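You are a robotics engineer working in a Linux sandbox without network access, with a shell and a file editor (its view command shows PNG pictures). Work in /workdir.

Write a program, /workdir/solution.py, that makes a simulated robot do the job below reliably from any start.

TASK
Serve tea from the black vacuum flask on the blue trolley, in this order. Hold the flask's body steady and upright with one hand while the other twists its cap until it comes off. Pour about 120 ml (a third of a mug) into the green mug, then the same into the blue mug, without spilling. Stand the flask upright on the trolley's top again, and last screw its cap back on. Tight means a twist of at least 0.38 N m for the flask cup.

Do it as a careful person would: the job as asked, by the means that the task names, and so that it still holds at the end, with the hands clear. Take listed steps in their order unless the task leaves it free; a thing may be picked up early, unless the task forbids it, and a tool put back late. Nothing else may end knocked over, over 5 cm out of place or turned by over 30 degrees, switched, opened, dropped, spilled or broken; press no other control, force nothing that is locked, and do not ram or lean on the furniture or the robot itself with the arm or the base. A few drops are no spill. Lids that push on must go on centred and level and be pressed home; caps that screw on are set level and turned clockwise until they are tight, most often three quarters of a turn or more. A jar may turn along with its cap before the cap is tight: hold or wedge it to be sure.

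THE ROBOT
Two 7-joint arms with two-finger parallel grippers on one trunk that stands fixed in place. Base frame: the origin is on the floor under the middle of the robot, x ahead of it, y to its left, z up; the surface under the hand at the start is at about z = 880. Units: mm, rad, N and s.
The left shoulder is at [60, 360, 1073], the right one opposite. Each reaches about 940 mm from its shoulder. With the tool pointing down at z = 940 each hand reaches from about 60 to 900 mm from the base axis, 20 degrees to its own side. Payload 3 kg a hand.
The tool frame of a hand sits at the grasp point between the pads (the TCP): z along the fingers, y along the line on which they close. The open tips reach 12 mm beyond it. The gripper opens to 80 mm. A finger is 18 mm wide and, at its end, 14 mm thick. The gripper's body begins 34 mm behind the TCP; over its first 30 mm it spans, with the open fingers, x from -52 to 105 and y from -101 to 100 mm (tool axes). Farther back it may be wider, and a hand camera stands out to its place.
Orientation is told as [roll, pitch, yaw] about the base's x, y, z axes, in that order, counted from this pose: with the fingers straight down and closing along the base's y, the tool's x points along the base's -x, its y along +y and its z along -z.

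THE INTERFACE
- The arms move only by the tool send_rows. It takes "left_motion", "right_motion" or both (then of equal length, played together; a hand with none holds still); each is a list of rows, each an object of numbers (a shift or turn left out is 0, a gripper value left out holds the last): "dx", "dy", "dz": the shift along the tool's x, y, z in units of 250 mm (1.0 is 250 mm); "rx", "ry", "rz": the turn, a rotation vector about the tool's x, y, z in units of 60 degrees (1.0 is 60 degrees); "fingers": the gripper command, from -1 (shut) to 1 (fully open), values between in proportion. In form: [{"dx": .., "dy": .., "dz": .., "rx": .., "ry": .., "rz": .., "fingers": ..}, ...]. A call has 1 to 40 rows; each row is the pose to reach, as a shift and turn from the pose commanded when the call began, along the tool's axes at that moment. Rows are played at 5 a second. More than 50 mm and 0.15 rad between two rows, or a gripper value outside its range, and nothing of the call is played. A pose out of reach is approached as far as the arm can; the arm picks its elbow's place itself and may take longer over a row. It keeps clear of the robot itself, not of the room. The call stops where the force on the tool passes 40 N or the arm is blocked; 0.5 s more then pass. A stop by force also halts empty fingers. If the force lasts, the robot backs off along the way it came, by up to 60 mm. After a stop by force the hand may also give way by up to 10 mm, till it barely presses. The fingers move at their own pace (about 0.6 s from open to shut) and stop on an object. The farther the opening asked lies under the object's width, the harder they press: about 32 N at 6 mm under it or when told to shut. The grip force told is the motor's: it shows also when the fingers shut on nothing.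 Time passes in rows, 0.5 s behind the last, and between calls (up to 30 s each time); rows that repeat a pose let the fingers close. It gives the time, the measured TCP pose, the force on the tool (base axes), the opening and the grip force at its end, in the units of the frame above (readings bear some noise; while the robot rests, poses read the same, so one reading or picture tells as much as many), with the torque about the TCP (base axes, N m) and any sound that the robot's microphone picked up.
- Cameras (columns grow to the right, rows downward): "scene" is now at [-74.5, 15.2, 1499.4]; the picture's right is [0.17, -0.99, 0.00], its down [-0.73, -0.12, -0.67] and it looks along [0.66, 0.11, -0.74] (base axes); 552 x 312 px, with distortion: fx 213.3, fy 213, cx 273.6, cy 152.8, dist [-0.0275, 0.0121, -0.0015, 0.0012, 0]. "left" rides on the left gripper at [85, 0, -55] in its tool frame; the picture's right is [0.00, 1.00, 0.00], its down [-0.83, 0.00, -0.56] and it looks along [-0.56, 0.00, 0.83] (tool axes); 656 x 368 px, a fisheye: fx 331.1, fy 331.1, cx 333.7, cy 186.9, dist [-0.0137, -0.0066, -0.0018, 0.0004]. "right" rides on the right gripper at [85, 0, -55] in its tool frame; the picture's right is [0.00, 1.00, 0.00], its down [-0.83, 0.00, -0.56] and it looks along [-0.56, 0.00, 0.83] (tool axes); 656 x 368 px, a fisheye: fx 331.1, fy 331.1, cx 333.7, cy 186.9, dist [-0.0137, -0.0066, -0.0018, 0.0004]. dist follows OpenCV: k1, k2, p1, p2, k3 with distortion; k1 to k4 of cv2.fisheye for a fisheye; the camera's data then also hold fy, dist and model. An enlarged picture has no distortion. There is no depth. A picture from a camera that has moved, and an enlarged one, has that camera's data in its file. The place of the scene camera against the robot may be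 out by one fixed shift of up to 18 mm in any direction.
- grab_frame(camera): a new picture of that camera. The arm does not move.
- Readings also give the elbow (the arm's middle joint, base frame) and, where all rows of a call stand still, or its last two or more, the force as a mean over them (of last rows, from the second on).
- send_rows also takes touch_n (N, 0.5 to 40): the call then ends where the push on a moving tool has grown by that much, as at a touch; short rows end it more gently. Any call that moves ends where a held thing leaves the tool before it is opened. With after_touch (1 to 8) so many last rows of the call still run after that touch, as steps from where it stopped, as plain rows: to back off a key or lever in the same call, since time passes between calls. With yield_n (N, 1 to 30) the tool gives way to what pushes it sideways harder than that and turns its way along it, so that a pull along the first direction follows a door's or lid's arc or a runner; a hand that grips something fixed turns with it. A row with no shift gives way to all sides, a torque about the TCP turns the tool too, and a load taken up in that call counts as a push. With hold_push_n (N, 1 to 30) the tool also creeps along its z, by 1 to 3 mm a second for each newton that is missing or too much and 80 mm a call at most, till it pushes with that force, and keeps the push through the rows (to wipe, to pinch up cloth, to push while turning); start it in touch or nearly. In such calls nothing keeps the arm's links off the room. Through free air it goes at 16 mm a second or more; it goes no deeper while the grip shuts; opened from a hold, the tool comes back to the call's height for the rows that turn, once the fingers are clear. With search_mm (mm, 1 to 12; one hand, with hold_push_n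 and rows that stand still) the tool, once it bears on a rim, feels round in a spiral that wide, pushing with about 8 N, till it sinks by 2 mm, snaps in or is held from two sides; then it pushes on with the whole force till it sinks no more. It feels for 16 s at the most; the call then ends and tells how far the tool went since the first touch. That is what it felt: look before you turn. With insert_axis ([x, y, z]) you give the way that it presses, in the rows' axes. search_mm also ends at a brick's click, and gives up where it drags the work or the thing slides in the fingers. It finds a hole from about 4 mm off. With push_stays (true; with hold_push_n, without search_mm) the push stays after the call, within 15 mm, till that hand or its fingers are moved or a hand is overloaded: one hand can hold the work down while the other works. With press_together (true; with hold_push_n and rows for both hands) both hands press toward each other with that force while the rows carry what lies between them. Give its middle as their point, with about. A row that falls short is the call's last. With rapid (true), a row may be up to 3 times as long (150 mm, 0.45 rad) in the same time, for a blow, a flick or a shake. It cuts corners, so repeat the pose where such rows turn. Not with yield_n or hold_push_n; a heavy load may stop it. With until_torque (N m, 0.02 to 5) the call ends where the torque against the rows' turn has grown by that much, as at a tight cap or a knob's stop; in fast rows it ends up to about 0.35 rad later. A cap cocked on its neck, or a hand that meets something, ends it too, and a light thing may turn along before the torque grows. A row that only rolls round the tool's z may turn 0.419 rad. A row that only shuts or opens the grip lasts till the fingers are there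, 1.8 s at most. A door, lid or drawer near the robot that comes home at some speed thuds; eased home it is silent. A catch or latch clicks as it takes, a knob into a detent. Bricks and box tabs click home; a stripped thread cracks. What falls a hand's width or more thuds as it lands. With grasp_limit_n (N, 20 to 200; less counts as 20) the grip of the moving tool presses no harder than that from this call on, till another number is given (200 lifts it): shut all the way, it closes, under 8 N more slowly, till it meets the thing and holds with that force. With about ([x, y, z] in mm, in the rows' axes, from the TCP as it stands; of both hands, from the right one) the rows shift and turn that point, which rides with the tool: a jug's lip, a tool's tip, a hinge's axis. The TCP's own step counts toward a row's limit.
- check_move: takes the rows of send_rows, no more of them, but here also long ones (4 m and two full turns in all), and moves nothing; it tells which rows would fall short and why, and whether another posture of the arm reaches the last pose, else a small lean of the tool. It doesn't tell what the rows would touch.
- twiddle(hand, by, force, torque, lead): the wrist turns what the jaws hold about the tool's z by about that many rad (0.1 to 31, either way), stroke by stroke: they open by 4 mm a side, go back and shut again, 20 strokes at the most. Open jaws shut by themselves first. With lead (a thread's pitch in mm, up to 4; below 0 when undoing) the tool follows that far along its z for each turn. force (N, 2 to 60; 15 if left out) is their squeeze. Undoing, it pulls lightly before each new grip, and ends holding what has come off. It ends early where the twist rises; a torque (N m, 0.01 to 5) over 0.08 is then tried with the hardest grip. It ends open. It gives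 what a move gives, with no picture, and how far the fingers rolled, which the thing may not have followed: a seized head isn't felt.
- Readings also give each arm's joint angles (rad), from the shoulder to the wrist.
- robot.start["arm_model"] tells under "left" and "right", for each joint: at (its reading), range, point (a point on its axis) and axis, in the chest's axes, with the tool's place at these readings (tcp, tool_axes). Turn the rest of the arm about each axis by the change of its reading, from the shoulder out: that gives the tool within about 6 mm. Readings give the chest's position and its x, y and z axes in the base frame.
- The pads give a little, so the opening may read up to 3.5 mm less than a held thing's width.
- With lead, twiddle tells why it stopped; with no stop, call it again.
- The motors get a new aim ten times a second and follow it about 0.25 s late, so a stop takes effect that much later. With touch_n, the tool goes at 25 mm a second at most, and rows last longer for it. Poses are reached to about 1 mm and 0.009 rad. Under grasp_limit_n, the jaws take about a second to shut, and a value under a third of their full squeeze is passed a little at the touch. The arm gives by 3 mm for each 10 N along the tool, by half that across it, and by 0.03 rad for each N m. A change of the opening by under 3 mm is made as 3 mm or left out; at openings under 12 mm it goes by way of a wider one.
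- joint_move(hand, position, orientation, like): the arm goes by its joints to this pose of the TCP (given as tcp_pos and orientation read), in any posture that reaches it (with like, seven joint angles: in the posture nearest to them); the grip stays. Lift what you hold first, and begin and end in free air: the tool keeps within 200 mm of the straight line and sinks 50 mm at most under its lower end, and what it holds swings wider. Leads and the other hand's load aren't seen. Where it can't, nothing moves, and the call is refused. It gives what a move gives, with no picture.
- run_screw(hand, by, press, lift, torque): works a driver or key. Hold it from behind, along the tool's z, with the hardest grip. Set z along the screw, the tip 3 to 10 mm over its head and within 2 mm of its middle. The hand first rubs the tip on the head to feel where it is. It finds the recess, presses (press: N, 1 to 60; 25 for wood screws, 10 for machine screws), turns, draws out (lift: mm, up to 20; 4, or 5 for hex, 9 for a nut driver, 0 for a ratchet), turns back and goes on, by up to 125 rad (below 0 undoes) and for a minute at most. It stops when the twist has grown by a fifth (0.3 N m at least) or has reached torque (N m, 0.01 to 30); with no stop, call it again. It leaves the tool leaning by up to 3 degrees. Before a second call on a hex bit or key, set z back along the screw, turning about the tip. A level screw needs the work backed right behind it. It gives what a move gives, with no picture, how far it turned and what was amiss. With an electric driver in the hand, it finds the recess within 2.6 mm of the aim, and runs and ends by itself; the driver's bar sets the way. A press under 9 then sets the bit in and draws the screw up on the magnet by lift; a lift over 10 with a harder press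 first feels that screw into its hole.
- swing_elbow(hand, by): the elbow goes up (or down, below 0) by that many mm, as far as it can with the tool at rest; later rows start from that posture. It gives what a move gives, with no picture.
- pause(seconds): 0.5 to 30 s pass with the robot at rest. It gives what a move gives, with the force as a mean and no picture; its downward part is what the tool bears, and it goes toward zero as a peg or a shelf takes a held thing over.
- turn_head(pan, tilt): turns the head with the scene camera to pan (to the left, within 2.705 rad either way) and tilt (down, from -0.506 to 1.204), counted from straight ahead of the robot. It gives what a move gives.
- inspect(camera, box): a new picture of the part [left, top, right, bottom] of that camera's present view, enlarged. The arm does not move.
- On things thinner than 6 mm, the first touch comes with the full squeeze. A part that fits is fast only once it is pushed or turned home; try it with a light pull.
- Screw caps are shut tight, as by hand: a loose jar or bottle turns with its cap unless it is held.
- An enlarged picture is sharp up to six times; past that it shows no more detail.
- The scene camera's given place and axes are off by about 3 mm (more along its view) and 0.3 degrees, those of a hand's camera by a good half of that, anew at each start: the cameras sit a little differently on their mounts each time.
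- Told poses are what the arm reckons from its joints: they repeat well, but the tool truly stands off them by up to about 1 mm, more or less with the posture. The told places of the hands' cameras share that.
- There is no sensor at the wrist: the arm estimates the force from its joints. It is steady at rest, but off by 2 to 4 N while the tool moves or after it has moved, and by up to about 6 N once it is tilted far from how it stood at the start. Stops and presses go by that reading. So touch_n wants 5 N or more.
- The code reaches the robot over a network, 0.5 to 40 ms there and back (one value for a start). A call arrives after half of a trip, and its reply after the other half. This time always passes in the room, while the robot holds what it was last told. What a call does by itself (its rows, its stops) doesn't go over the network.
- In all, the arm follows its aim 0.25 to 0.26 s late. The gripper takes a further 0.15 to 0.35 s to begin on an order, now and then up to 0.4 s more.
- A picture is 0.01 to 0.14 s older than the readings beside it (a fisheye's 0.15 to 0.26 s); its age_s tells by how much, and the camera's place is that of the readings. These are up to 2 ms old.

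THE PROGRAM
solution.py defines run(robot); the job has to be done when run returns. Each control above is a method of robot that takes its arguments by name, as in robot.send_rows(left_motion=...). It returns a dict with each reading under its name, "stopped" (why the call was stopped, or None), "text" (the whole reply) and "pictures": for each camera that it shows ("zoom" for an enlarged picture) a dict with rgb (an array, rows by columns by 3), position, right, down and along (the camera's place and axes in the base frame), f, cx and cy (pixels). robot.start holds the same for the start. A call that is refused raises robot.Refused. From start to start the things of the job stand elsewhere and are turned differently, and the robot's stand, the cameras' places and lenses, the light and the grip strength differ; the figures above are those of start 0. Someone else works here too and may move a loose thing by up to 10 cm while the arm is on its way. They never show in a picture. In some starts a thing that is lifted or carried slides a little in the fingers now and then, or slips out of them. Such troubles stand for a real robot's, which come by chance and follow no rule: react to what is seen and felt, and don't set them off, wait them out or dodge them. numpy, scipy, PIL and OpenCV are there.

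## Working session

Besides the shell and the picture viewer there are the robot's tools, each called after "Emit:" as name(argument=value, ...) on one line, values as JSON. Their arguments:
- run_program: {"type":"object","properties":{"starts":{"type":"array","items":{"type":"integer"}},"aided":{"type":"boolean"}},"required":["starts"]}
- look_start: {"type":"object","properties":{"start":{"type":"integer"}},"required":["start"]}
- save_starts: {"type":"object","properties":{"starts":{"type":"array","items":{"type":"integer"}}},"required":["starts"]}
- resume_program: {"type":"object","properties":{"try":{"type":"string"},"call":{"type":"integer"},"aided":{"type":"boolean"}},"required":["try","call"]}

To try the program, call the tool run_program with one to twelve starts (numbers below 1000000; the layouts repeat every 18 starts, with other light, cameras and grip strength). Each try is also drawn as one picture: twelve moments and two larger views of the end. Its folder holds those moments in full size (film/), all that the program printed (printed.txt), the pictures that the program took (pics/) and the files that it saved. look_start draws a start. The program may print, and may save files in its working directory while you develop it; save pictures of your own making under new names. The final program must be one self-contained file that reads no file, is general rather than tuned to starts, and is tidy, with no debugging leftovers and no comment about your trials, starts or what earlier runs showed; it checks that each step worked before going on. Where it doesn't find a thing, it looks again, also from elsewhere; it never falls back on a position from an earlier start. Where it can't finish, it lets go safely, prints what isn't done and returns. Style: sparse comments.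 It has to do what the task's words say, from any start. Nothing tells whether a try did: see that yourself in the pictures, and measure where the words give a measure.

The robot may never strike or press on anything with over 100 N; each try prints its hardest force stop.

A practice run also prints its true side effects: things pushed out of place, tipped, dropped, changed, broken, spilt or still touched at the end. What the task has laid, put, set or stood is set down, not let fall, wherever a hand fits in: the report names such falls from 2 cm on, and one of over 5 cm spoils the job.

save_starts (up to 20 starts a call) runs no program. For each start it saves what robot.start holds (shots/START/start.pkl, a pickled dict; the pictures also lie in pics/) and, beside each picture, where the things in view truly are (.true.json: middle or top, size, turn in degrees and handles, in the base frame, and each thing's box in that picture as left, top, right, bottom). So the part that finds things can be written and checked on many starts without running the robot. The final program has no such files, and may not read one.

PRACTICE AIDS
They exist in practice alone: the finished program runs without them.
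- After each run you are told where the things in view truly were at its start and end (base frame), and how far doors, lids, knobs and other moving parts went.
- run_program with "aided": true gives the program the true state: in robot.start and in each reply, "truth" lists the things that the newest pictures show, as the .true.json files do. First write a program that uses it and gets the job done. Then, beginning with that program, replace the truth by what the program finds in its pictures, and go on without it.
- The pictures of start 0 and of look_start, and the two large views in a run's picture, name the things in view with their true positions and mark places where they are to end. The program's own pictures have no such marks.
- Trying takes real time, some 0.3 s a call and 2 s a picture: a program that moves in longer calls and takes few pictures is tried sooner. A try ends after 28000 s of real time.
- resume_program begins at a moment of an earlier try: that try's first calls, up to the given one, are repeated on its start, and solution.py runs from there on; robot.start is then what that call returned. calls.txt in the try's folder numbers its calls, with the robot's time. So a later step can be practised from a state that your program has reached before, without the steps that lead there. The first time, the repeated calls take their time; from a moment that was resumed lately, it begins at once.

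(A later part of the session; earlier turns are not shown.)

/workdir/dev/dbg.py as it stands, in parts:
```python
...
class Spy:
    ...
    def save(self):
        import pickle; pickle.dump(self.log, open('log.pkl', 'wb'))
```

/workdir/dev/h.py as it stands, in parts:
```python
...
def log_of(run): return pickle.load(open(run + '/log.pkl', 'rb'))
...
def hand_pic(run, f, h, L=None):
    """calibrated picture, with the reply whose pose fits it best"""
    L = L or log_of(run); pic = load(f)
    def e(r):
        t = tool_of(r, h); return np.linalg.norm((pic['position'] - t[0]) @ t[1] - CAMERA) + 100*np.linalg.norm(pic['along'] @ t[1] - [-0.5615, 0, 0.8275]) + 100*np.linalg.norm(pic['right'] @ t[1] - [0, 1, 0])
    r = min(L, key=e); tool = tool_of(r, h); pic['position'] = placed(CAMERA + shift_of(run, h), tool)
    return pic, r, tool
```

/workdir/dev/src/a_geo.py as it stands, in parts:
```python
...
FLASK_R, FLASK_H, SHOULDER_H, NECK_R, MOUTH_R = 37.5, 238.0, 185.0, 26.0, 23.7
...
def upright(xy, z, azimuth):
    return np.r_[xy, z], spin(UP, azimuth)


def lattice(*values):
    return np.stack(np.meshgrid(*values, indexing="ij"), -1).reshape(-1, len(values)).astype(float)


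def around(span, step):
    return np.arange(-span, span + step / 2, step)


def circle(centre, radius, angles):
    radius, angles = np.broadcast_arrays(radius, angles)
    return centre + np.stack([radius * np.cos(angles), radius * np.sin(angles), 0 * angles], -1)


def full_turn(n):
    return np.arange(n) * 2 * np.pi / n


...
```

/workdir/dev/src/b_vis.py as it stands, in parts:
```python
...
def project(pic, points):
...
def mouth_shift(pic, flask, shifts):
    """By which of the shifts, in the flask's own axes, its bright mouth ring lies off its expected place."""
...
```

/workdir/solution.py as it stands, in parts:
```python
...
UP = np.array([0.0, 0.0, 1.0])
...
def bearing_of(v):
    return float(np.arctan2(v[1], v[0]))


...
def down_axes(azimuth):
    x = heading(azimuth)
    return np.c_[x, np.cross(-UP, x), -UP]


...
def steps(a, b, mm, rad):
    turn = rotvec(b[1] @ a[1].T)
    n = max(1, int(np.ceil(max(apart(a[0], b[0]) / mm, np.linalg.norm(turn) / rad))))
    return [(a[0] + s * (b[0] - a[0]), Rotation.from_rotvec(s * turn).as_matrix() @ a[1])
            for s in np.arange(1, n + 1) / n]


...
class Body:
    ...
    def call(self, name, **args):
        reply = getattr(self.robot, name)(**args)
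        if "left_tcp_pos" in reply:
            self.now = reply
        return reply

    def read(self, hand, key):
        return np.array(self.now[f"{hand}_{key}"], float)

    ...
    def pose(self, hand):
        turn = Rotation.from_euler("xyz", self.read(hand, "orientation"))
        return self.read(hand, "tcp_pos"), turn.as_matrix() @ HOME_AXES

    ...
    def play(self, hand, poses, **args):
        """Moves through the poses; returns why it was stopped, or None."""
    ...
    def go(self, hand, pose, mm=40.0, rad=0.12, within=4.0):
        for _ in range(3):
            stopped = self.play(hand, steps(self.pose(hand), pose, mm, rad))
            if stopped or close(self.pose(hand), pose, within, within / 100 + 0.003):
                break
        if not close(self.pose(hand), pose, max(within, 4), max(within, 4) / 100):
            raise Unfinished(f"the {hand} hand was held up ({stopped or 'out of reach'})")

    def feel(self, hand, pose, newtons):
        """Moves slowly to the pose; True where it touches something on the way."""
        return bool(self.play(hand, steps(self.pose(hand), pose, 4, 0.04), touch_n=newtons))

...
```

View /workdir/runs/013_start1/film.png

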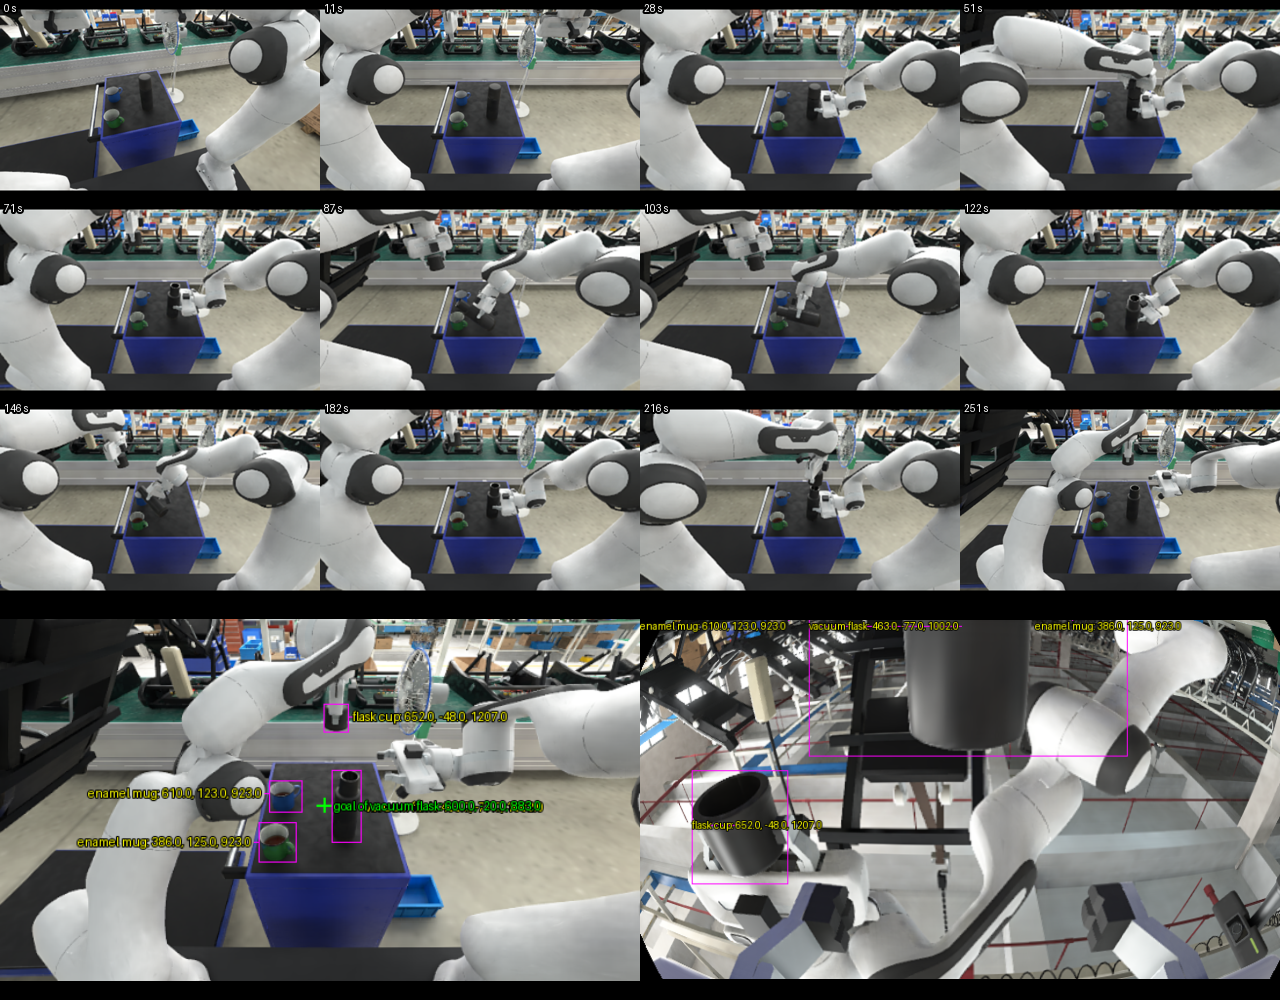

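```bash
cd /workdir; cat dev/lg.py; python3 dev/lg.py runs/013_start1 30 52 left; python3 dev/lg.py runs/013_start1 238 262 left;  python3 dev/lg.py runs/013_start1 278 288 left; ls runs/013_start1/pics | tail -22; cat dev/h.py
```

```text
import pickle, sys, numpy as np
np.set_printoptions(precision=2, suppress=True, linewidth=220)
L = pickle.load(open(sys.argv[1] + '/log.pkl', 'rb'))
a, b = int(sys.argv[2]), int(sys.argv[3]); hands = sys.argv[4:] or ['left', 'right']
for r in L:
    if a <= r['n'] <= b and r['call'] not in ('inspect', 'grab_frame'):
        s = f"#{r['n']} {r['call'][:5]} t={r['t']}"
        for h in hands:
            s += f" {h[0].upper()} {np.array(r[h+'_tcp_pos'])} F{np.array(r.get(h+'_mean force', r[h+'_wrist_force']))} o{r[h+'_opening']} q{np.array(r[h+'_joint angles'])}"
        s += ' ' + ' '.join(f"{t['name'][:5]}{[int(x) for x in t['centre']]}t{t.get('tilt')}" for t in r.get('truth') or [] if 'flask' in t['name'])
        print(s, (r['stopped'] or '')[:60])
#30 send_ t=30.9 L [ 606.3  137.4 1343.5] F[1.29 0.67 0.21] o80.0 q[ 0.25  0.25  0.17  1.03 -0.03  1.86 -1.16] vacuu[463, -77, 1002]t0 flask[463, -77, 1102]t0 
#31 send_ t=33.2 L [ 461.5  -77.1 1189.3] F[ 2.  -1.1 -0.9] o80.0 q[ 0.44  0.11  0.41  1.64 -0.04  1.41 -1.77] vacuu[463, -77, 1002]t0 flask[463, -77, 1102]t0 
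#32 send_ t=33.9 L [ 463.3  -75.9 1157.3] F[ 2.1 -1.1  0.1] o80.0 q[ 0.44  0.1   0.41  1.73 -0.04  1.31 -1.76] vacuu[463, -77, 1002]t0 flask[463, -77, 1102]t0 
#33 send_ t=37.0 L [ 463.5  -76.7 1108.6] F[ 1.3 -1.6 -0.1] o80.0 q[ 0.44  0.13  0.41  1.82 -0.06  1.2  -1.75] vacuu[463, -77, 1002]t0 flask[463, -77, 1102]t0 
#34 send_ t=38.1 L [ 463.1  -77.1 1109.1] F[ 1.2 -1.1 -1.9] o80.0 q[ 0.38  0.13  0.47  1.83 -0.07  1.2  -2.8 ] vacuu[463, -77, 1002]t0 flask[463, -77, 1102]t0 
#35 send_ t=38.8 L [ 462.5  -76.  1108.7] F[ 1.  -1.  -2.2] o80.0 q[ 0.38  0.13  0.47  1.83 -0.06  1.2  -2.8 ] vacuu[463, -77, 1002]t0 flask[463, -77, 1102]t0 
#36 send_ t=40.6 L [ 462.6  -75.9 1108.7] F[ 1.07 -0.9  -2.14] o72.2 q[ 0.38  0.13  0.47  1.83 -0.06  1.2  -2.8 ] vacuu[463, -77, 1002]t0 flask[463, -77, 1102]t0 
#37 send_ t=42.6 L [ 462.4  -76.5 1109. ] F[-2.3 -0.6 -0.2] o72.2 q[ 0.39  0.13  0.45  1.82 -0.05  1.21 -2.51] vacuu[463, -77, 1002]t0 flask[463, -77, 1102]t0 
#38 send_ t=45.7 L [ 464.3  -76.5 1111.5] F[6.4 0.1 0.7] o72.2 q[ 0.56  0.12  0.27  1.81 -0.04  1.21  1.3 ] vacuu[463, -77, 1002]t0 flask[462, -77, 1104]t0 
#39 send_ t=46.6 L [ 463.7  -75.6 1111.8] F[ 6.1 -0.7 -8.8] o72.2 q[ 0.56  0.12  0.27  1.82 -0.04  1.21  1.3 ] vacuu[462, -77, 1002]t0 flask[462, -77, 1105]t0 
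#40 send_ t=47.4 L [ 463.7  -75.9 1111.5] F[ 6.7 -0.1  0. ] o72.2 q[ 0.56  0.12  0.27  1.82 -0.04  1.21  1.3 ] vacuu[462, -77, 1002]t0 flask[462, -77, 1104]t0 
#41 send_ t=48.5 L [ 462.5  -76.6 1111.5] F[ 4.76 -1.28  0.  ] o80.0 q[ 0.56  0.12  0.28  1.82 -0.04  1.21  1.29] vacuu[462, -77, 1002]t0 flask[462, -77, 1104]t0 
#42 send_ t=51.2 L [ 462.3  -76.1 1111.4] F[ 1.8 -1.2 -1.6] o80.0 q[ 0.36  0.13  0.5   1.82 -0.07  1.22 -2.78] vacuu[462, -77, 1002]t0 flask[462, -77, 1104]t0 
#43 send_ t=51.9 L [ 463.5  -77.  1112.7] F[ 1.4 -0.3 -1.7] o80.0 q[ 0.35  0.13  0.5   1.81 -0.06  1.21 -2.78] vacuu[462, -77, 1002]t0 flask[462, -77, 1104]t0 
#44 send_ t=53.7 L [ 463.4  -76.9 1112.7] F[ 1.58 -0.29 -1.65] o72.2 q[ 0.35  0.13  0.5   1.82 -0.06  1.21 -2.78] vacuu[462, -77, 1002]t0 flask[462, -77, 1104]t0 
#45 send_ t=55.4 L [ 463.4  -76.7 1112.9] F[-0.4 -1.3  1.8] o72.2 q[ 0.37  0.13  0.48  1.82 -0.06  1.21 -2.5 ] vacuu[462, -77, 1002]t0 flask[462, -77, 1104]t0 
#46 send_ t=58.5 L [ 462.8  -76.6 1114. ] F[0.1 0.2 0. ] o72.2 q[ 0.54  0.12  0.3   1.81 -0.03  1.21  1.28] vacuu[462, -77, 1002]t0 flask[463, -77, 1106]t1 
#47 send_ t=59.4 L [ 463.6  -76.6 1120. ] F[-0.5 -0.9 -1.8] o72.2 q[ 0.54  0.12  0.3   1.8  -0.03  1.23  1.28] vacuu[462, -77, 1002]t0 flask[463, -77, 1112]t1 
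#48 send_ t=61.7 L [ 462.   -77.4 1184.4] F[ 1.  -1.8 -2.8] o72.2 q[ 0.54  0.1   0.3   1.66 -0.04  1.39  1.28] vacuu[462, -77, 1002]t0 flask[462, -78, 1176]t0 
#49 pause t=62.7 L [ 462.1  -77.5 1184.4] F[ 1.05 -2.   -2.92] o72.2 q[ 0.54  0.1   0.3   1.66 -0.04  1.39  1.28] vacuu[462, -77, 1002]t0 flask[462, -78, 1176]t0 
#51 send_ t=64.9 L [ 462.8  -77.3 1184.8] F[ 0.9 -1.5 -1.2] o72.2 q[ 0.44  0.11  0.41  1.65 -0.05  1.39 -1.18] vacuu[462, -77, 1002]t0 flask[462, -78, 1177]t0 
#52 send_ t=67.1 L [ 608.3  136.1 1343. ] F[ 1.3 -2.4 -1.6] o72.2 q[ 0.23  0.27  0.21  1.   -0.04  1.87 -1.17] vacuu[462, -77, 1002]t0 flask[608, 135, 1335]t1 
#238 send_ t=189.1 L [ 605.4  137.9 1342.9] F[ 1.05 -0.88 -0.54] o72.2 q[ 0.24  0.24  0.18  1.05 -0.02  1.84 -1.17] vacuu[463, -77, 1002]t0 flask[605, 136, 1335]t1 
#239 send_ t=191.4 L [ 422.2  -98.7 1219.1] F[ 1.8 -0.9 -2.3] o72.2 q[ 0.48  0.08  0.45  1.59 -0.04  1.47 -1.69] vacuu[463, -76, 1002]t0 flask[421, -99, 1211]t0 
#240 pause t=192.4 L [ 422.4  -98.5 1219.6] F[ 1.78 -0.82 -1.99] o72.2 q[ 0.48  0.08  0.45  1.59 -0.04  1.47 -1.69] vacuu[463, -77, 1002]t0 flask[421, -99, 1211]t0 
#243 send_ t=193.6 L [ 465.8  -75.4 1188.4] F[-0.2 -1.   0.5] o72.2 q[ 0.43  0.11  0.41  1.64 -0.04  1.4  -1.77] vacuu[463, -77, 1002]t0 flask[464, -76, 1180]t0 
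#244 send_ t=195.8 L [ 466.3  -75.7 1188.3] F[ 1.  -1.5 -2.3] o72.2 q[ 0.55  0.11  0.29  1.63 -0.03  1.41  1.27] vacuu[463, -77, 1002]t0 flask[466, -76, 1180]t0 
#245 send_ t=196.6 L [ 465.8  -76.3 1183.9] F[ 1.9 -1.  -1.1] o72.2 q[ 0.55  0.11  0.29  1.64 -0.03  1.4   1.29] vacuu[463, -77, 1002]t0 flask[465, -76, 1176]t0 
#246 send_ t=197.3 L [ 465.5  -75.3 1182.4] F[ 1.9 -1.6 -0.8] o72.2 q[ 0.55  0.1   0.29  1.66 -0.04  1.38  1.28] vacuu[463, -77, 1002]t0 flask[465, -75, 1174]t1 
#247 send_ t=198.0 L [ 465.7  -76.4 1183.4] F[ 1.8 -1.1 -1.1] o72.2 q[ 0.55  0.11  0.29  1.65 -0.03  1.39  1.28] vacuu[463, -77, 1002]t0 flask[465, -76, 1175]t0 
#248 send_ t=200.1 L [ 465.4  -76.  1160.6] F[ 1.6 -1.8  0.6] o72.2 q[ 0.55  0.11  0.29  1.71 -0.03  1.33  1.28] vacuu[463, -77, 1002]t0 flask[465, -76, 1152]t0 stopped in row 8 (left hand): the force on the tool changed 
#249 send_ t=201.4 L [ 466.3  -75.9 1194.2] F[ 1.8 -1.7 -1.1] o72.2 q[ 0.55  0.11  0.29  1.61 -0.03  1.42  1.28] vacuu[463, -77, 1002]t0 flask[466, -76, 1186]t0 
#250 send_ t=203.5 L [ 466.1  -74.7 1193.9] F[ 0.5 -2.1 -1.1] o72.2 q[ 0.44  0.11  0.4   1.62 -0.04  1.41 -1.19] vacuu[463, -77, 1002]t0 flask[465, -76, 1186]t0 
#251 send_ t=205.0 L [ 423.2  -99.4 1219.6] F[ 1.2 -0.5 -3. ] o72.2 q[ 0.47  0.09  0.46  1.59 -0.04  1.47 -1.69] vacuu[463, -77, 1002]t0 flask[422, -100, 1211]t0 
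#252 pause t=206.0 L [ 423.3  -99.4 1219.3] F[ 0.94 -0.54 -2.82] o72.2 q[ 0.47  0.09  0.46  1.59 -0.04  1.47 -1.7 ] vacuu[463, -77, 1002]t0 flask[422, -100, 1211]t0 
#255 send_ t=207.2 L [ 465.5  -75.4 1189.6] F[ 0.8 -1.6 -2.8] o72.2 q[ 0.42  0.11  0.43  1.63 -0.05  1.41 -1.76] vacuu[463, -77, 1002]t0 flask[464, -76, 1181]t0 
#256 send_ t=209.8 L [ 465.2  -75.4 1188.8] F[ 0.2 -1.6 -0.3] o72.2 q[ 0.54  0.11  0.3   1.64 -0.04  1.41  1.28] vacuu[463, -77, 1002]t0 flask[465, -76, 1181]t0 
#257 send_ t=210.6 L [ 465.2  -75.6 1183.3] F[-0.5 -1.1  0.2] o72.2 q[ 0.54  0.11  0.3   1.65 -0.04  1.39  1.28] vacuu[463, -77, 1002]t0 flask[465, -76, 1175]t0 
#258 send_ t=212.7 L [ 465.8  -75.6 1160.6] F[ 0.1 -2.3  1.8] o72.2 q[ 0.53  0.11  0.3   1.71 -0.03  1.33  1.29] vacuu[463, -77, 1002]t0 flask[466, -76, 1152]t0 stopped in row 8 (left hand): the force on the tool changed 
#259 send_ t=214.0 L [ 465.6  -75.4 1194. ] F[-0.2 -1.6 -1.6] o72.2 q[ 0.53  0.11  0.3   1.62 -0.03  1.41  1.29] vacuu[463, -77, 1002]t0 flask[465, -76, 1186]t0 
#260 send_ t=216.2 L [ 466.   -75.3 1194. ] F[ 1.3 -2.6 -1.3] o72.2 q[ 0.43  0.11  0.41  1.62 -0.05  1.42 -1.19] vacuu[463, -77, 1002]t0 flask[465, -76, 1186]t0 
#261 send_ t=217.7 L [ 422.7  -98.2 1219.6] F[ 1.6 -2.  -2. ] o72.2 q[ 0.45  0.09  0.48  1.59 -0.04  1.48 -1.69] vacuu[463, -77, 1002]t0 flask[421, -99, 1211]t0 
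#262 pause t=218.7 L [ 423.   -98.7 1219.4] F[ 1.36 -2.03 -1.84] o72.2 q[ 0.45  0.09  0.48  1.59 -0.04  1.48 -1.7 ] vacuu[463, -77, 1002]t0 flask[422, -99, 1211]t0 
#278 send_ t=237.4 L [ 465.8  -76.  1160.6] F[ 0.1 -0.9  0.9] o72.2 q[ 0.52  0.11  0.32  1.7  -0.04  1.33  1.28] vacuu[463, -77, 1002]t0 flask[465, -76, 1152]t0 stopped in row 8 (left hand): the force on the tool changed 
#279 send_ t=238.7 L [ 465.8  -75.7 1194.5] F[ 2.4 -2.5 -3. ] o72.2 q[ 0.52  0.11  0.32  1.62 -0.03  1.41  1.29] vacuu[463, -77, 1002]t0 flask[465, -76, 1186]t0 
#280 send_ t=240.7 L [ 465.8  -75.4 1194. ] F[ 1.   0.4 -1.5] o72.2 q[ 0.42  0.11  0.43  1.62 -0.04  1.41 -1.18] vacuu[463, -77, 1002]t0 flask[465, -76, 1186]t0 
#281 send_ t=242.5 L [ 649.7  -47.2 1215.9] F[ 0.8 -1.1 -1.6] o72.2 q[ 0.49  0.76  0.29  0.57 -0.21  1.82 -1.02] vacuu[463, -77, 1002]t0 flask[649, -49, 1208]t0 
#282 send_ t=243.2 L [ 651.4  -46.1 1215.9] F[ 0.4 -2.5 -1.5] o72.2 q[ 0.52  0.8   0.26  0.49 -0.19  1.86 -1.03] vacuu[463, -77, 1002]t0 flask[651, -48, 1208]t0 
#283 send_ t=243.9 L [ 652.   -45.9 1215.5] F[ 0.4 -2.2 -1.7] o72.2 q[ 0.52  0.81  0.25  0.48 -0.19  1.86 -1.03] vacuu[463, -77, 1002]t0 flask[651, -48, 1207]t0 
#284 send_ t=245.2 L [ 652.   -45.8 1215.4] F[ 0.32 -2.21 -1.66] o72.2 q[ 0.52  0.81  0.25  0.47 -0.19  1.86 -1.03] vacuu[463, -77, 1002]t0 flask[651, -47, 1207]t0 
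#285 send_ t=247.9 L [ 652.   -45.8 1215.4] F[ 0.2 -2.2 -1.6] o72.2 q[ 0.52  0.81  0.25  0.47 -0.19  1.86 -1.03] vacuu[463, -77, 1002]t0 flask[651, -47, 1207]t0 
#286 pause t=248.9 L [ 652.   -45.8 1215.4] F[ 0.3  -2.14 -1.62] o72.2 q[ 0.52  0.81  0.25  0.47 -0.19  1.86 -1.03] vacuu[463, -77, 1002]t0 flask[651, -47, 1207]t0 
#288 send_ t=250.7 L [ 652.2  -45.9 1215.2] F[ 0.1 -0.5 -1.7] o72.2 q[ 0.52  0.81  0.25  0.47 -0.19  1.86 -1.03] vacuu[463, -77, 1002]t0 flask[652, -48, 1207]t0 
256_right.json
256_right.png
263_right.json
263_right.png
269_left.json
269_left.png
270_zoom.json
270_zoom.png
282_left.json
282_left.png
283_zoom.json
283_zoom.png
293_left.json
293_left.png
294_zoom.json
294_zoom.png
304_left.json
304_left.png
305_zoom.json
305_zoom.png
319_right.json
319_right.png
import pickle, time, glob, json, os, sys
from PIL import Image, ImageDraw
HERE = os.path.dirname(os.path.abspath(__file__))
for f in sorted(glob.glob(HERE + '/src/[a-c]_*.py')): exec(open(f).read())
np.set_printoptions(precision=2, suppress=True, linewidth=220)
def from_rpy(rpy): return Rotation.from_euler("xyz", rpy).as_matrix() @ np.diag([-1., 1, -1])
def load(path):
    path = path.replace('.png','').replace('.json','')
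    pic = {k:(np.array(v) if isinstance(v,list) else v) for k,v in json.load(open(path+'.json')).items()}
    pic['rgb'] = np.array(Image.open(path+'.png').convert('RGB'))
    return pic
def tool_of(r, h): return np.array(r[h + '_tcp_pos']), from_rpy(r[h + '_orientation'])
def log_of(run): return pickle.load(open(run + '/log.pkl', 'rb'))
def true_of(k):
    T = json.load(open(f'{HERE}/../shots/{k%18}/pics/000_scene.true.json')); T = T if isinstance(T, list) else T['things']
    n = lambda s: [t for t in T if t['name'] == s]
    return np.array(n('hoist trolley top')[0]['top'][:2]), np.array(n('vacuum flask')[0]['centre'][:2]), [np.array(m['centre'][:2]) - 16*heading(np.radians(m['yaw']))[:2] for m in n('enamel mug')]
_sh = {}
def shift_of(run, h):
    if (run, h) not in _sh:
        r = log_of(run)[0]; tool = tool_of(r, h); pic = load(f'{run}/pics/000_{h}'); pic['position'] = placed(CAMERA, tool)
        _sh[run, h] = mount_shift(pic, tool, r[h + '_opening'])
    return _sh[run, h]
def hand_pic(run, f, h, L=None):
    """calibrated picture, with the reply whose pose fits it best"""
    L = L or log_of(run); pic = load(f)
    def e(r):
        t = tool_of(r, h); return np.linalg.norm((pic['position'] - t[0]) @ t[1] - CAMERA) + 100*np.linalg.norm(pic['along'] @ t[1] - [-0.5615, 0, 0.8275]) + 100*np.linalg.norm(pic['right'] @ t[1] - [0, 1, 0])
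    r = min(L, key=e); tool = tool_of(r, h); pic['position'] = placed(CAMERA + shift_of(run, h), tool)
    return pic, r, tool
```

View /workdir/runs/013_start1/pics/270_zoom.png

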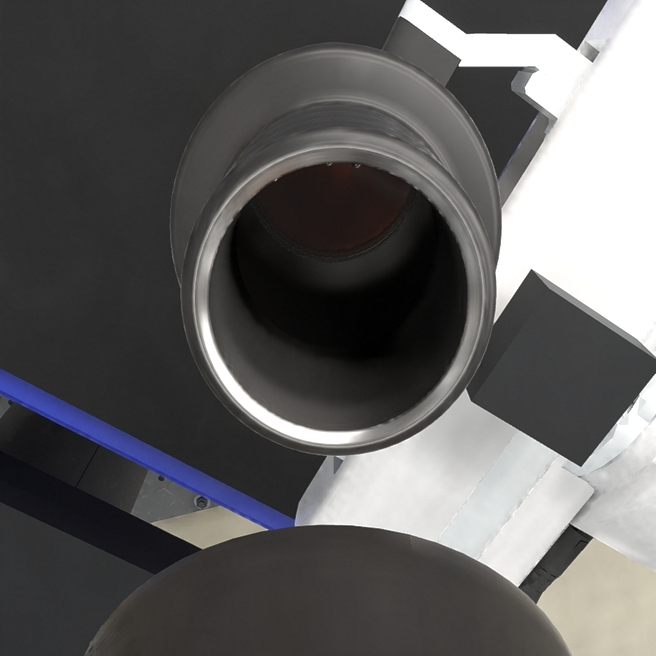

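```bash
cd /workdir; ls dev/*.py; ls runs; grep -n "mouth" dev/*.py | head -30
```

```text
dev/dbg.py
dev/e1.py
dev/e10.py
dev/e2.py
dev/e3.py
dev/e4.py
dev/e5.py
dev/e6.py
dev/e7.py
dev/e8.py
dev/e9.py
dev/h.py
dev/kin.py
dev/lg.py
dev/mot.py
dev/plan.py
dev/see.py
dev/see2.py
dev/sheet.py
dev/t1.py
dev/t10.py
dev/t11.py
dev/t12.py
dev/t13.py
dev/t14.py
dev/t15.py
dev/t16.py
dev/t17.py
dev/t18.py
dev/t19.py
dev/t2.py
dev/t20.py
dev/t3.py
dev/t4.py
dev/t5.py
dev/t6.py
dev/t7.py
dev/t8.py
dev/t9.py
dev/util.py
002_start0
003_start0
004_start0
005_start0
006_start0
007_start0
008_start0
009_start0
010_start0
011_start1
011_start10
011_start11
011_start12
011_start2
011_start3
011_start4
011_start5
011_start6
011_start7
011_start8
011_start9
012_start6
013_start1
dev/e3.py:11:    mouth = np.array([476., -67, 1151])
dev/e3.py:12:    b.go('left', *view_pose(mouth, np.radians(-100), np.radians(85), 220))
dev/e3.py:13:    zoom_at(b, 'left', mouth, 45)
dev/e3.py:14:    b.go('left', *view_pose(mouth, np.radians(-100), np.radians(45), 220))
dev/e3.py:15:    zoom_at(b, 'left', mouth, 55)
dev/t17.py:10:    print(k, out, mouth_shift(pic, upright(T['centre'][:2], 883, 0), lattice(around(14, 0.4), around(14, 0.4), [0])), round(time.time() - t, 1))
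```

```bash
cd /workdir/dev; cat t17.py; python3 t17.py; grep -n "def \|cap" e9.py | head -80
```

```text
from h import *
for k in range(1, 13):
    run = f'../runs/011_start{k}'; L = log_of(run)
    out = []
    for fn in sorted(glob.glob(run + '/pics/*_left.png'))[3:]:
        pic, r, tool = hand_pic(run, fn, 'left', L); out.append(round(cap_hangs_low(pic, tool), 2))
    fn = sorted(glob.glob(run + '/pics/*_zoom.png'))[-1]
    pic, r, tool = hand_pic(run, fn, 'left', L)
    T = [t for t in r['truth'] if t['name'] == 'vacuum flask'][0]; t = time.time()
    print(k, out, mouth_shift(pic, upright(T['centre'][:2], 883, 0), lattice(around(14, 0.4), around(14, 0.4), [0])), round(time.time() - t, 1))
2:def run(robot):
7:def job(robot):
11:    def zoom(cam, P, half):
17:    def mugs(T):
22:    def measure():
27:    def update():
32:    def torque(): return (b.now['left_wrist_torque'][2], b.now['right_wrist_torque'][2])
67:    cap = np.r_[axis[:2], tb.top + CAPPED_H - CAP_DEPTH]
69:    b.go('left', cap + 110*UP, L0)
72:    b.go('left', cap + 45*UP, L0)
73:    b.go('left', cap, L0, mm=8)Traceback (most recent call last):
  File "/workdir/dev/t17.py", line 6, in <module>
    pic, r, tool = hand_pic(run, fn, 'left', L); out.append(round(cap_hangs_low(pic, tool), 2))
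                                                            ~~~~~^^^^^^^^^^^^^^^^^^^^^^^^^^^^^
TypeError: type numpy.bool doesn't define __round__ method
```

```bash
cd /workdir/dev; sed -n 60,175p e9.py; cat > t21.py <<'E'
from h import *
from PIL import ImageDraw
items = [(f'../runs/011_start{k}', sorted(glob.glob(f'../runs/011_start{k}/pics/*_zoom.png'))[-1]) for k in range(1, 13)]
items += [('../runs/013_start1', f'../runs/013_start1/pics/{n}_zoom.png') for n in (270, 283, 294, 305)]
ims = []
for run, fn in items:
    L = log_of(run)
    pic, r, tool = hand_pic(run, fn, 'left', L)
    T = [t for t in r['truth'] if t['name'] == 'vacuum flask'][0]
    s = mouth_shift(pic, upright(T['centre'][:2], 883, 0), lattice(around(14, 0.4), around(14, 0.4), [0]))
    print(fn, T['centre'], s, pic['position'] - np.r_[T['centre'][:2], 883 + FLASK_H])
    im = Image.fromarray(pic['rgb']); d = ImageDraw.Draw(im)
    for R in (21.5, 26):
        for p in project(pic, circle(np.r_[T['centre'][:2], 883 + FLASK_H], R, full_turn(60))): d.ellipse([p[0]-1.5, p[1]-1.5, p[0]+1.5, p[1]+1.5], fill=(255, 0, 0))
    ims.append(im.resize((400, 400)))
S = Image.new('RGB', (1600, 1600))
for i, im in enumerate(ims): S.paste(im, (i % 4 * 400, i // 4 * 400))
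S.save('o.png')
E
python3 t21.py
```

```text
                b.go('right', g - 170*z, R); b.go('right', high, R)
                break
        if not moved: break
    b.go('right', g - GRIP_DEPTH*z, R, mm=8)
    brief(b, 'grip', b.grip('right', -1), ['right'])
    pt0, ax0 = measure(); bias = GRIP_DEPTH - pt0[2]
    axis = b.pose('right')[0] + GRIP_DEPTH*z
    cap = np.r_[axis[:2], tb.top + CAPPED_H - CAP_DEPTH]
    L0 = down_axes(np.radians(20))
    b.go('left', cap + 110*UP, L0)
    b.call('pause', seconds=0.5)
    b.call('grab_frame', camera='left')
    b.go('left', cap + 45*UP, L0)
    b.go('left', cap, L0, mm=8)
    for k in range(5):
        b.grip('left', -1)
        if k == 0:
            print('torque', torque(), b.now['left_opening'], b.now['left_gripper_force'])
            for j in range(3):
                b.call('send_rows', left_motion=[{'rz': -0.05}, {'rz': -0.1}]); print('torque', torque(), [(t['name'], t['yaw']) for t in truth(b) if 'flask' in t['name']])
        r = b.call('send_rows', left_motion=[{'rz': -0.05*i} for i in range(1, 5)] + [{'rz': -0.2-0.3*i, 'dz': -0.2*i/250} for i in range(1, 13 if k else 12)])
        brief(b, 'stroke', r, ['left']); print([(t['name'], t['yaw']) for t in truth(b) if 'flask' in t['name']])
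        p, Rl = b.pose('left')
        b.go('left', p + 4*UP, mm=2)
        if b.pose('left')[0][2] - p[2] > 2: break
        b.call('send_rows', left_motion=[{'dz': 4/250}])
        b.grip('left', 1)
        b.go('left', b.pose('left')[0], down_axes(np.radians(200)), rad=0.14)
        b.call('send_rows', left_motion=[{'rz': 3.0*i/8} for i in range(1, 9)])
    else: return
    off = p, Rl
    b.go('left', p + 70*UP, Rl, mm=10)
    b.call('grab_frame', camera='left')
    b.go('left', np.r_[p[:2], survey[0][2]]); b.go('left', *survey)
    hold = Hold()
    home = hold.flask(b.pose('right'))
    last = FIRST_TILT
    for name in ('green', 'blue'):
        b.call('pause', seconds=0.5)
        mugs(b.call('grab_frame', camera='left')['truth']); mugs(truth(b)); update()
        if b.now['left_opening'] < 60: print('CAP LOST')
        if b.now['right_opening'] < 60: print('FLASK LOST'); return
        here = hold.flask(b.pose('right'))
        cost, P, way, path, margin, lift = plan_pour(arms['right'], q('right'), tb, hold, here, tb.mugs[name])
        print('plan', name, cost, np.degrees([P.bearing, P.hand_side]), margin, lift)
        r = b.play('right', [hold.tool(x) for x in way])
        b.call('pause', seconds=0.5)
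        brief(b, 'carried', r, ['right']); mugs(truth(b))
        obs = np.vstack([np.vstack([arm_balls(arms['right'], j), hold.balls(arms['right'].fk(j)[:2])]) for j in path[-14::2]])
        _, vp, bearing, gap, dist = plan_view(arms['left'], q('left'), b.pose('left'), np.r_[tb.mugs[name], 935], P, obs)
        r = b.play('right', [hold.tool(P.at(t)) for t in np.arange(4, FIRST_TILT + 0.1, 2.875)])
        r = b.go('left', *vp); brief(b, 'view', r)
        b.call('pause', seconds=0.5)
        update()
        if b.now['right_opening'] < 60: print('FLASK LOST'); return
        box, r = zoom('left', np.r_[tb.mugs[name], 950], 70)
        mugs(truth(b))
        rim, share = fit_rim(r['pictures']['zoom'], np.r_[tb.mugs[name], 961.5]); print('rim', rim, share, tb.mugs[name])
        tilt = FIRST_TILT
        if last - 6 > tilt:
            b.play('right', [hold.tool(P.at(t)) for t in np.linspace(tilt, last - 6, 16)]); tilt = last - 6
        log = [(b.now['t'], 0.0)]
        while tilt < LAST_TILT:
            r = b.call('inspect', camera='left', box=box)
            v = tea_in(r['pictures']['zoom'], rim); t = b.now['t']
            rate = (v - log[-1][1]) / max(0.3, t - log[-1][0]); log.append((t, v))
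            print(f'   t {t} tilt {tilt:.1f} v {v:.1f} rate {rate:.1f} true tilt', [x['tilt'] for x in named(r['truth'], 'vacuum flask')], 'hand tilt %.2f' % np.degrees(np.arccos(-b.pose('right')[1][2, 0])), b.now['right_wrist_force'])
            if v + 0.35*rate + 8 > 120: break
            want = np.clip((120 - v)/4, 6, 14)
            step = (4 if tilt < 66 else 2 if tilt < 74 else 1.0) if v == 0 else np.clip((want - rate)/16 + want*0.8/24, 0, 1.0)
            tilt += step
            b.play('right', [hold.tool(P.at(tilt))] * (1 + (step > 3)))
        last = tilt
        b.play('right', [hold.tool(P.at(t)) for t in np.arange(tilt - 4, tilt - 13, -4)])
        b.call('pause', seconds=1)
        r = b.call('inspect', camera='left', box=box); print('FINAL', name, tea_in(r['pictures']['zoom'], rim))
        b.play('right', [hold.tool(P.at(t)) for t in np.linspace(tilt - 12, FIRST_TILT, 10)])
        b.go('left', *survey)
        b.play('right', [hold.tool(P.at(t)) for t in np.linspace(FIRST_TILT, 0, 16)])
    mugs(truth(b)); update()
    way, lift = carry(tb, hold, hold.flask(b.pose('right')), (home[0] + 12*UP, home[1]))
    brief(b, 'home', b.play('right', [hold.tool(x) for x in way]), ['right'])
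    update()
    p, R = hold.tool((home[0] + 12*UP, home[1]))
    b.go('right', p, R, mm=5, rad=0.04)
    brief(b, 'down', b.go('right', p - 35*UP, R, mm=3, touch_n=7), ['right'])
    b.grip('right', 1); truth(b)
    hold = Hold()
    b.go('right', *hold.tool(home), mm=3, rad=0.04)
    brief(b, 'regrip', b.grip('right', -1), ['right'])
    measure()
    if b.now['left_opening'] < 60: print('CAP LOST'); truth(b, 2); return
    b.go('left', np.r_[off[0][:2], survey[0][2]], L0)
    b.go('left', off[0] + 150*UP - 65*L0[:, 0], L0)
    b.call('pause', seconds=0.5)
    zoom('left', np.r_[off[0][:2], 883 + FLASK_H], 50)
    b.go('left', off[0] + 90*UP, L0, mm=20)
    b.call('send_rows', left_motion=[{'rz': -3.6*i/10} for i in range(1, 11)])
    R = b.pose('left')[1]
    R = down_axes(np.arctan2(R[1, 0], R[0, 0]))
    b.go('left', off[0] + 60*UP, R, mm=10); truth(b, True)
    brief(b, 'in', b.go('left', off[0] - 15*UP, R, mm=5, touch_n=6))
    r = b.call('send_rows', left_motion=[{'rz': 0.3*i} for i in range(1, 13)], hold_push_n=5, until_torque=0.4)
    brief(b, 'on', r)
    b.grip('left', 1)
    b.call('send_rows', left_motion=[{'rz': -3.6*i/10} for i in range(1, 11)])
    b.grip('left', -1)
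    print('torque', torque())
    r = b.call('send_rows', left_motion=[{'rz': 0.1*i} for i in range(1, 37)], hold_push_n=5, until_torque=0.3)
    brief(b, 'on', r)
    for j in range(10):
        b.call('send_rows', left_motion=[{'rz': 0.06}, {'rz': 0.06}]); print('torque', torque(), [(t['name'], t['yaw']) for t in truth(b) if 'flask' in t['name']])
        if torque()[0] - torque()[1] > 1.1: break
    b.grip('left', 1); print('torque', torque())
    b.go('left', b.pose('left')[0] + 120*UP)
    b.grip('right', 1)
../runs/011_start1/pics/217_zoom.png [463.0, -78.0, 1002.0] [0.4 0.4 0. ] [ 19.83   7.87 201.63]
../runs/011_start2/pics/221_zoom.png [378.0, -89.0, 1002.0] [-1.2  0.   0. ] [ 16.25   8.58 202.14]
../runs/011_start3/pics/222_zoom.png [480.0, -144.0, 1002.0] [-0.4  1.2  0. ] [ 16.98  10.49 203.05]
../runs/011_start4/pics/154_zoom.png [592.0, -102.0, 1001.0] None [133.97 250.77 116.47]
../runs/011_start5/pics/073_zoom.png [458.0, 1.0, 1001.0] None [-22.75 288.24 118.92]
../runs/011_start6/pics/176_zoom.png [548.0, -215.0, 1005.0] None [114.6  232.58 121.29]
../runs/011_start7/pics/146_zoom.png [732.0, 27.0, 1001.0] None [ 43.79 295.75 120.55]
../runs/011_start8/pics/218_zoom.png [435.0, -159.0, 1002.0] [ 1.2 -0.4  0. ] [ 19.79   6.77 200.57]
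../runs/011_start9/pics/071_zoom.png [572.0, 60.0, 1000.0] None [169.83 238.84 119.85]
../runs/011_start10/pics/220_zoom.png [541.0, -224.0, 1003.0] None [ 63.51 271.72 265.38]
../runs/011_start11/pics/209_zoom.png [337.0, -176.0, 1002.0] [0.  1.2 0. ] [ 18.81   7.28 202.86]
../runs/011_start12/pics/214_zoom.png [502.0, -160.0, 1002.0] [-0.4 -1.6  0. ] [ 15.64  -4.04 203.33]
../runs/013_start1/pics/270_zoom.png [463.0, -76.0, 1002.0] [ 2.  -0.4  0. ] [ 33.12  19.55 153.89]
../runs/013_start1/pics/283_zoom.png [463.0, -77.0, 1002.0] [2.  1.2 0. ] [ 34.45  19.23 154.26]
../runs/013_start1/pics/294_zoom.png [463.0, -77.0, 1002.0] [1.6 1.2 0. ] [ 34.26  20.06 154.1 ]
../runs/013_start1/pics/305_zoom.png [463.0, -77.0, 1002.0] [1.6 1.6 0. ] [ 34.8   20.92 153.27]
```

View /workdir/dev/o.png

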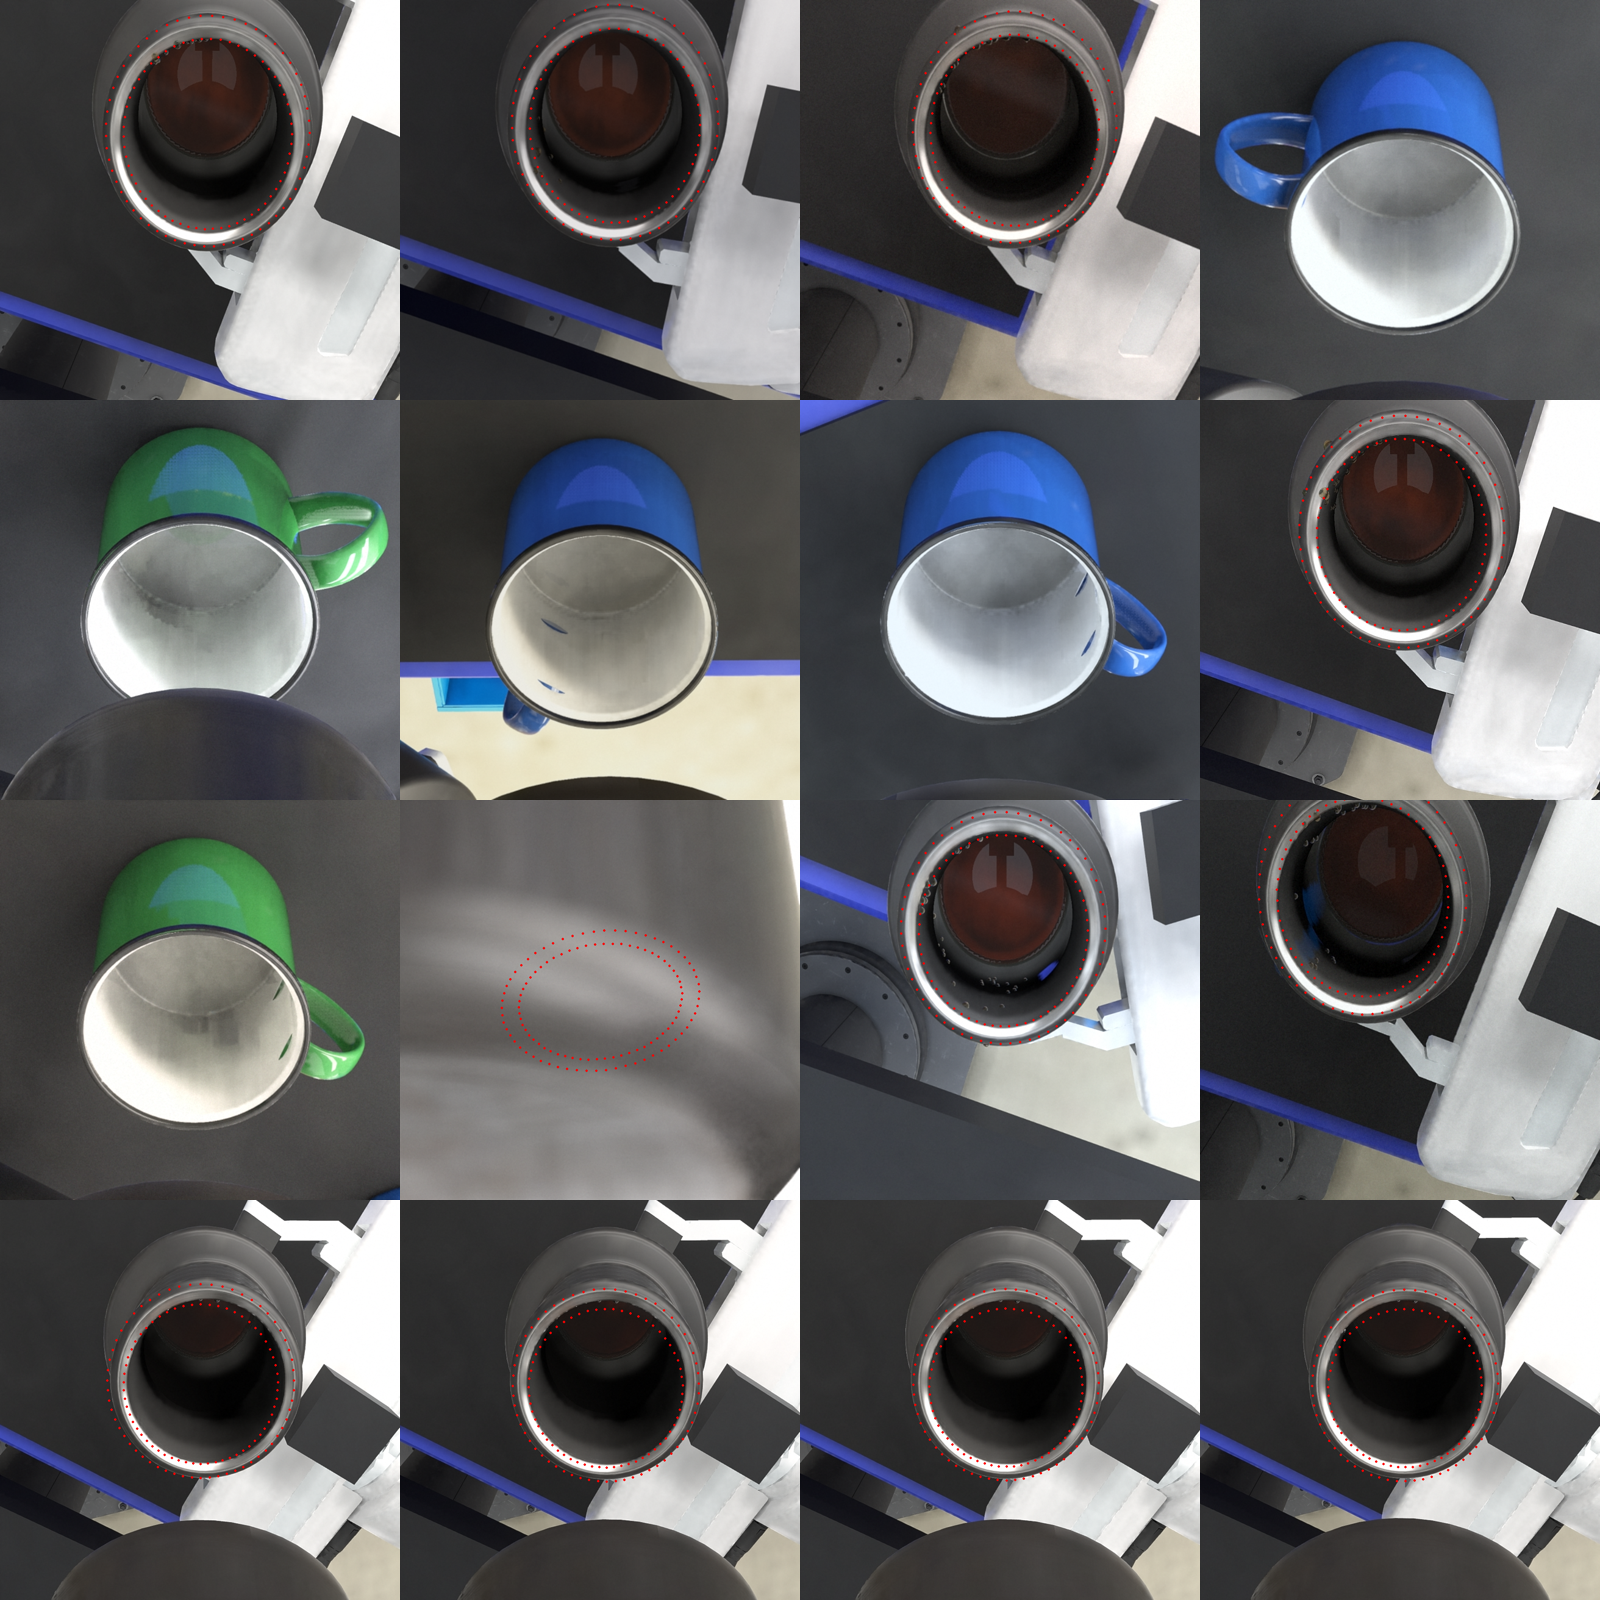

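```bash
cd /workdir; sed -n 236,252p runs/013_start1/calls.txt | cut -c1-200
cat > dev/mk.sh <<'E'
#!/bin/sh
# mk.sh test.py : library + spy + a test's run()
cd /workdir/dev/src
cat a_*.py b_*.py c_*.py d_*.py > ../../solution.py
cat ../$1 >> ../../solution.py
cat z_*.py >> ../../solution.py
E
chmod +x dev/mk.sh
cat > dev/r1.py <<'E'

def run(robot):
    b = Body.__new__(Body); b.robot, b.now, b.mounts = robot, robot.start, {}
    def show(tag):
        r = b.call('pause', seconds=0.5)
        print(tag, r['t'], b.pose('left')[0], b.read('left', 'wrist_force'), b.read('left', 'wrist_torque'), b.read('right', 'wrist_force'), [(t['centre'], t['tilt']) for t in r.get('truth') or [] if 'flask' in t['name']])
    p0, R = b.pose('left')
    R = down_axes(bearing_of(R[:, 0]))
    for off in ([2.5, 1, 0], [-3.5, 0, 0], [0, 4, 0], [1, -1, 0]):
        c = np.array([463.2, -76.6, 1109.]) + off
        b.go('left', (c + 74*UP, R), within=0.8)
        t = b.feel('left', (c - 8*UP, R), 6)
        show(f'off {off} touched {t}')
        for k in range(3):
            if b.pose('left')[0][2] < 1109 + 15: break
            r = b.call('send_rows', left_motion=[{}]*5, hold_push_n=8, search_mm=6)
            print('   ', r['stopped'], r['text'][-300:].replace('\n', ' | ') if k == 0 else '')
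            show('   searched')
            if b.pose('left')[0][2] > 1109 + 15:
                p = b.pose('left')[0]
                t = b.feel('left', (np.r_[p[:2], 1101], R), 6)
                show('   felt')
        p = b.pose('left')[0]
        b.play('left', steps(b.pose('left'), (np.r_[p[:2], 1190], R), 8, 0.05))
E
dev/mk.sh r1.py
```

```text
236 186.8 s grab_frame
237 187.8 s send_rows
238 189.1 s send_rows
239 191.4 s send_rows
240 192.4 s pause
241 192.4 s grab_frame
242 192.4 s inspect
243 193.6 s send_rows
244 195.8 s send_rows
245 196.6 s send_rows
246 197.3 s send_rows
247 198.0 s send_rows
248 200.1 s send_rows
249 201.4 s send_rows
250 203.5 s send_rows
251 205.0 s send_rows
252 206.0 s pause
```

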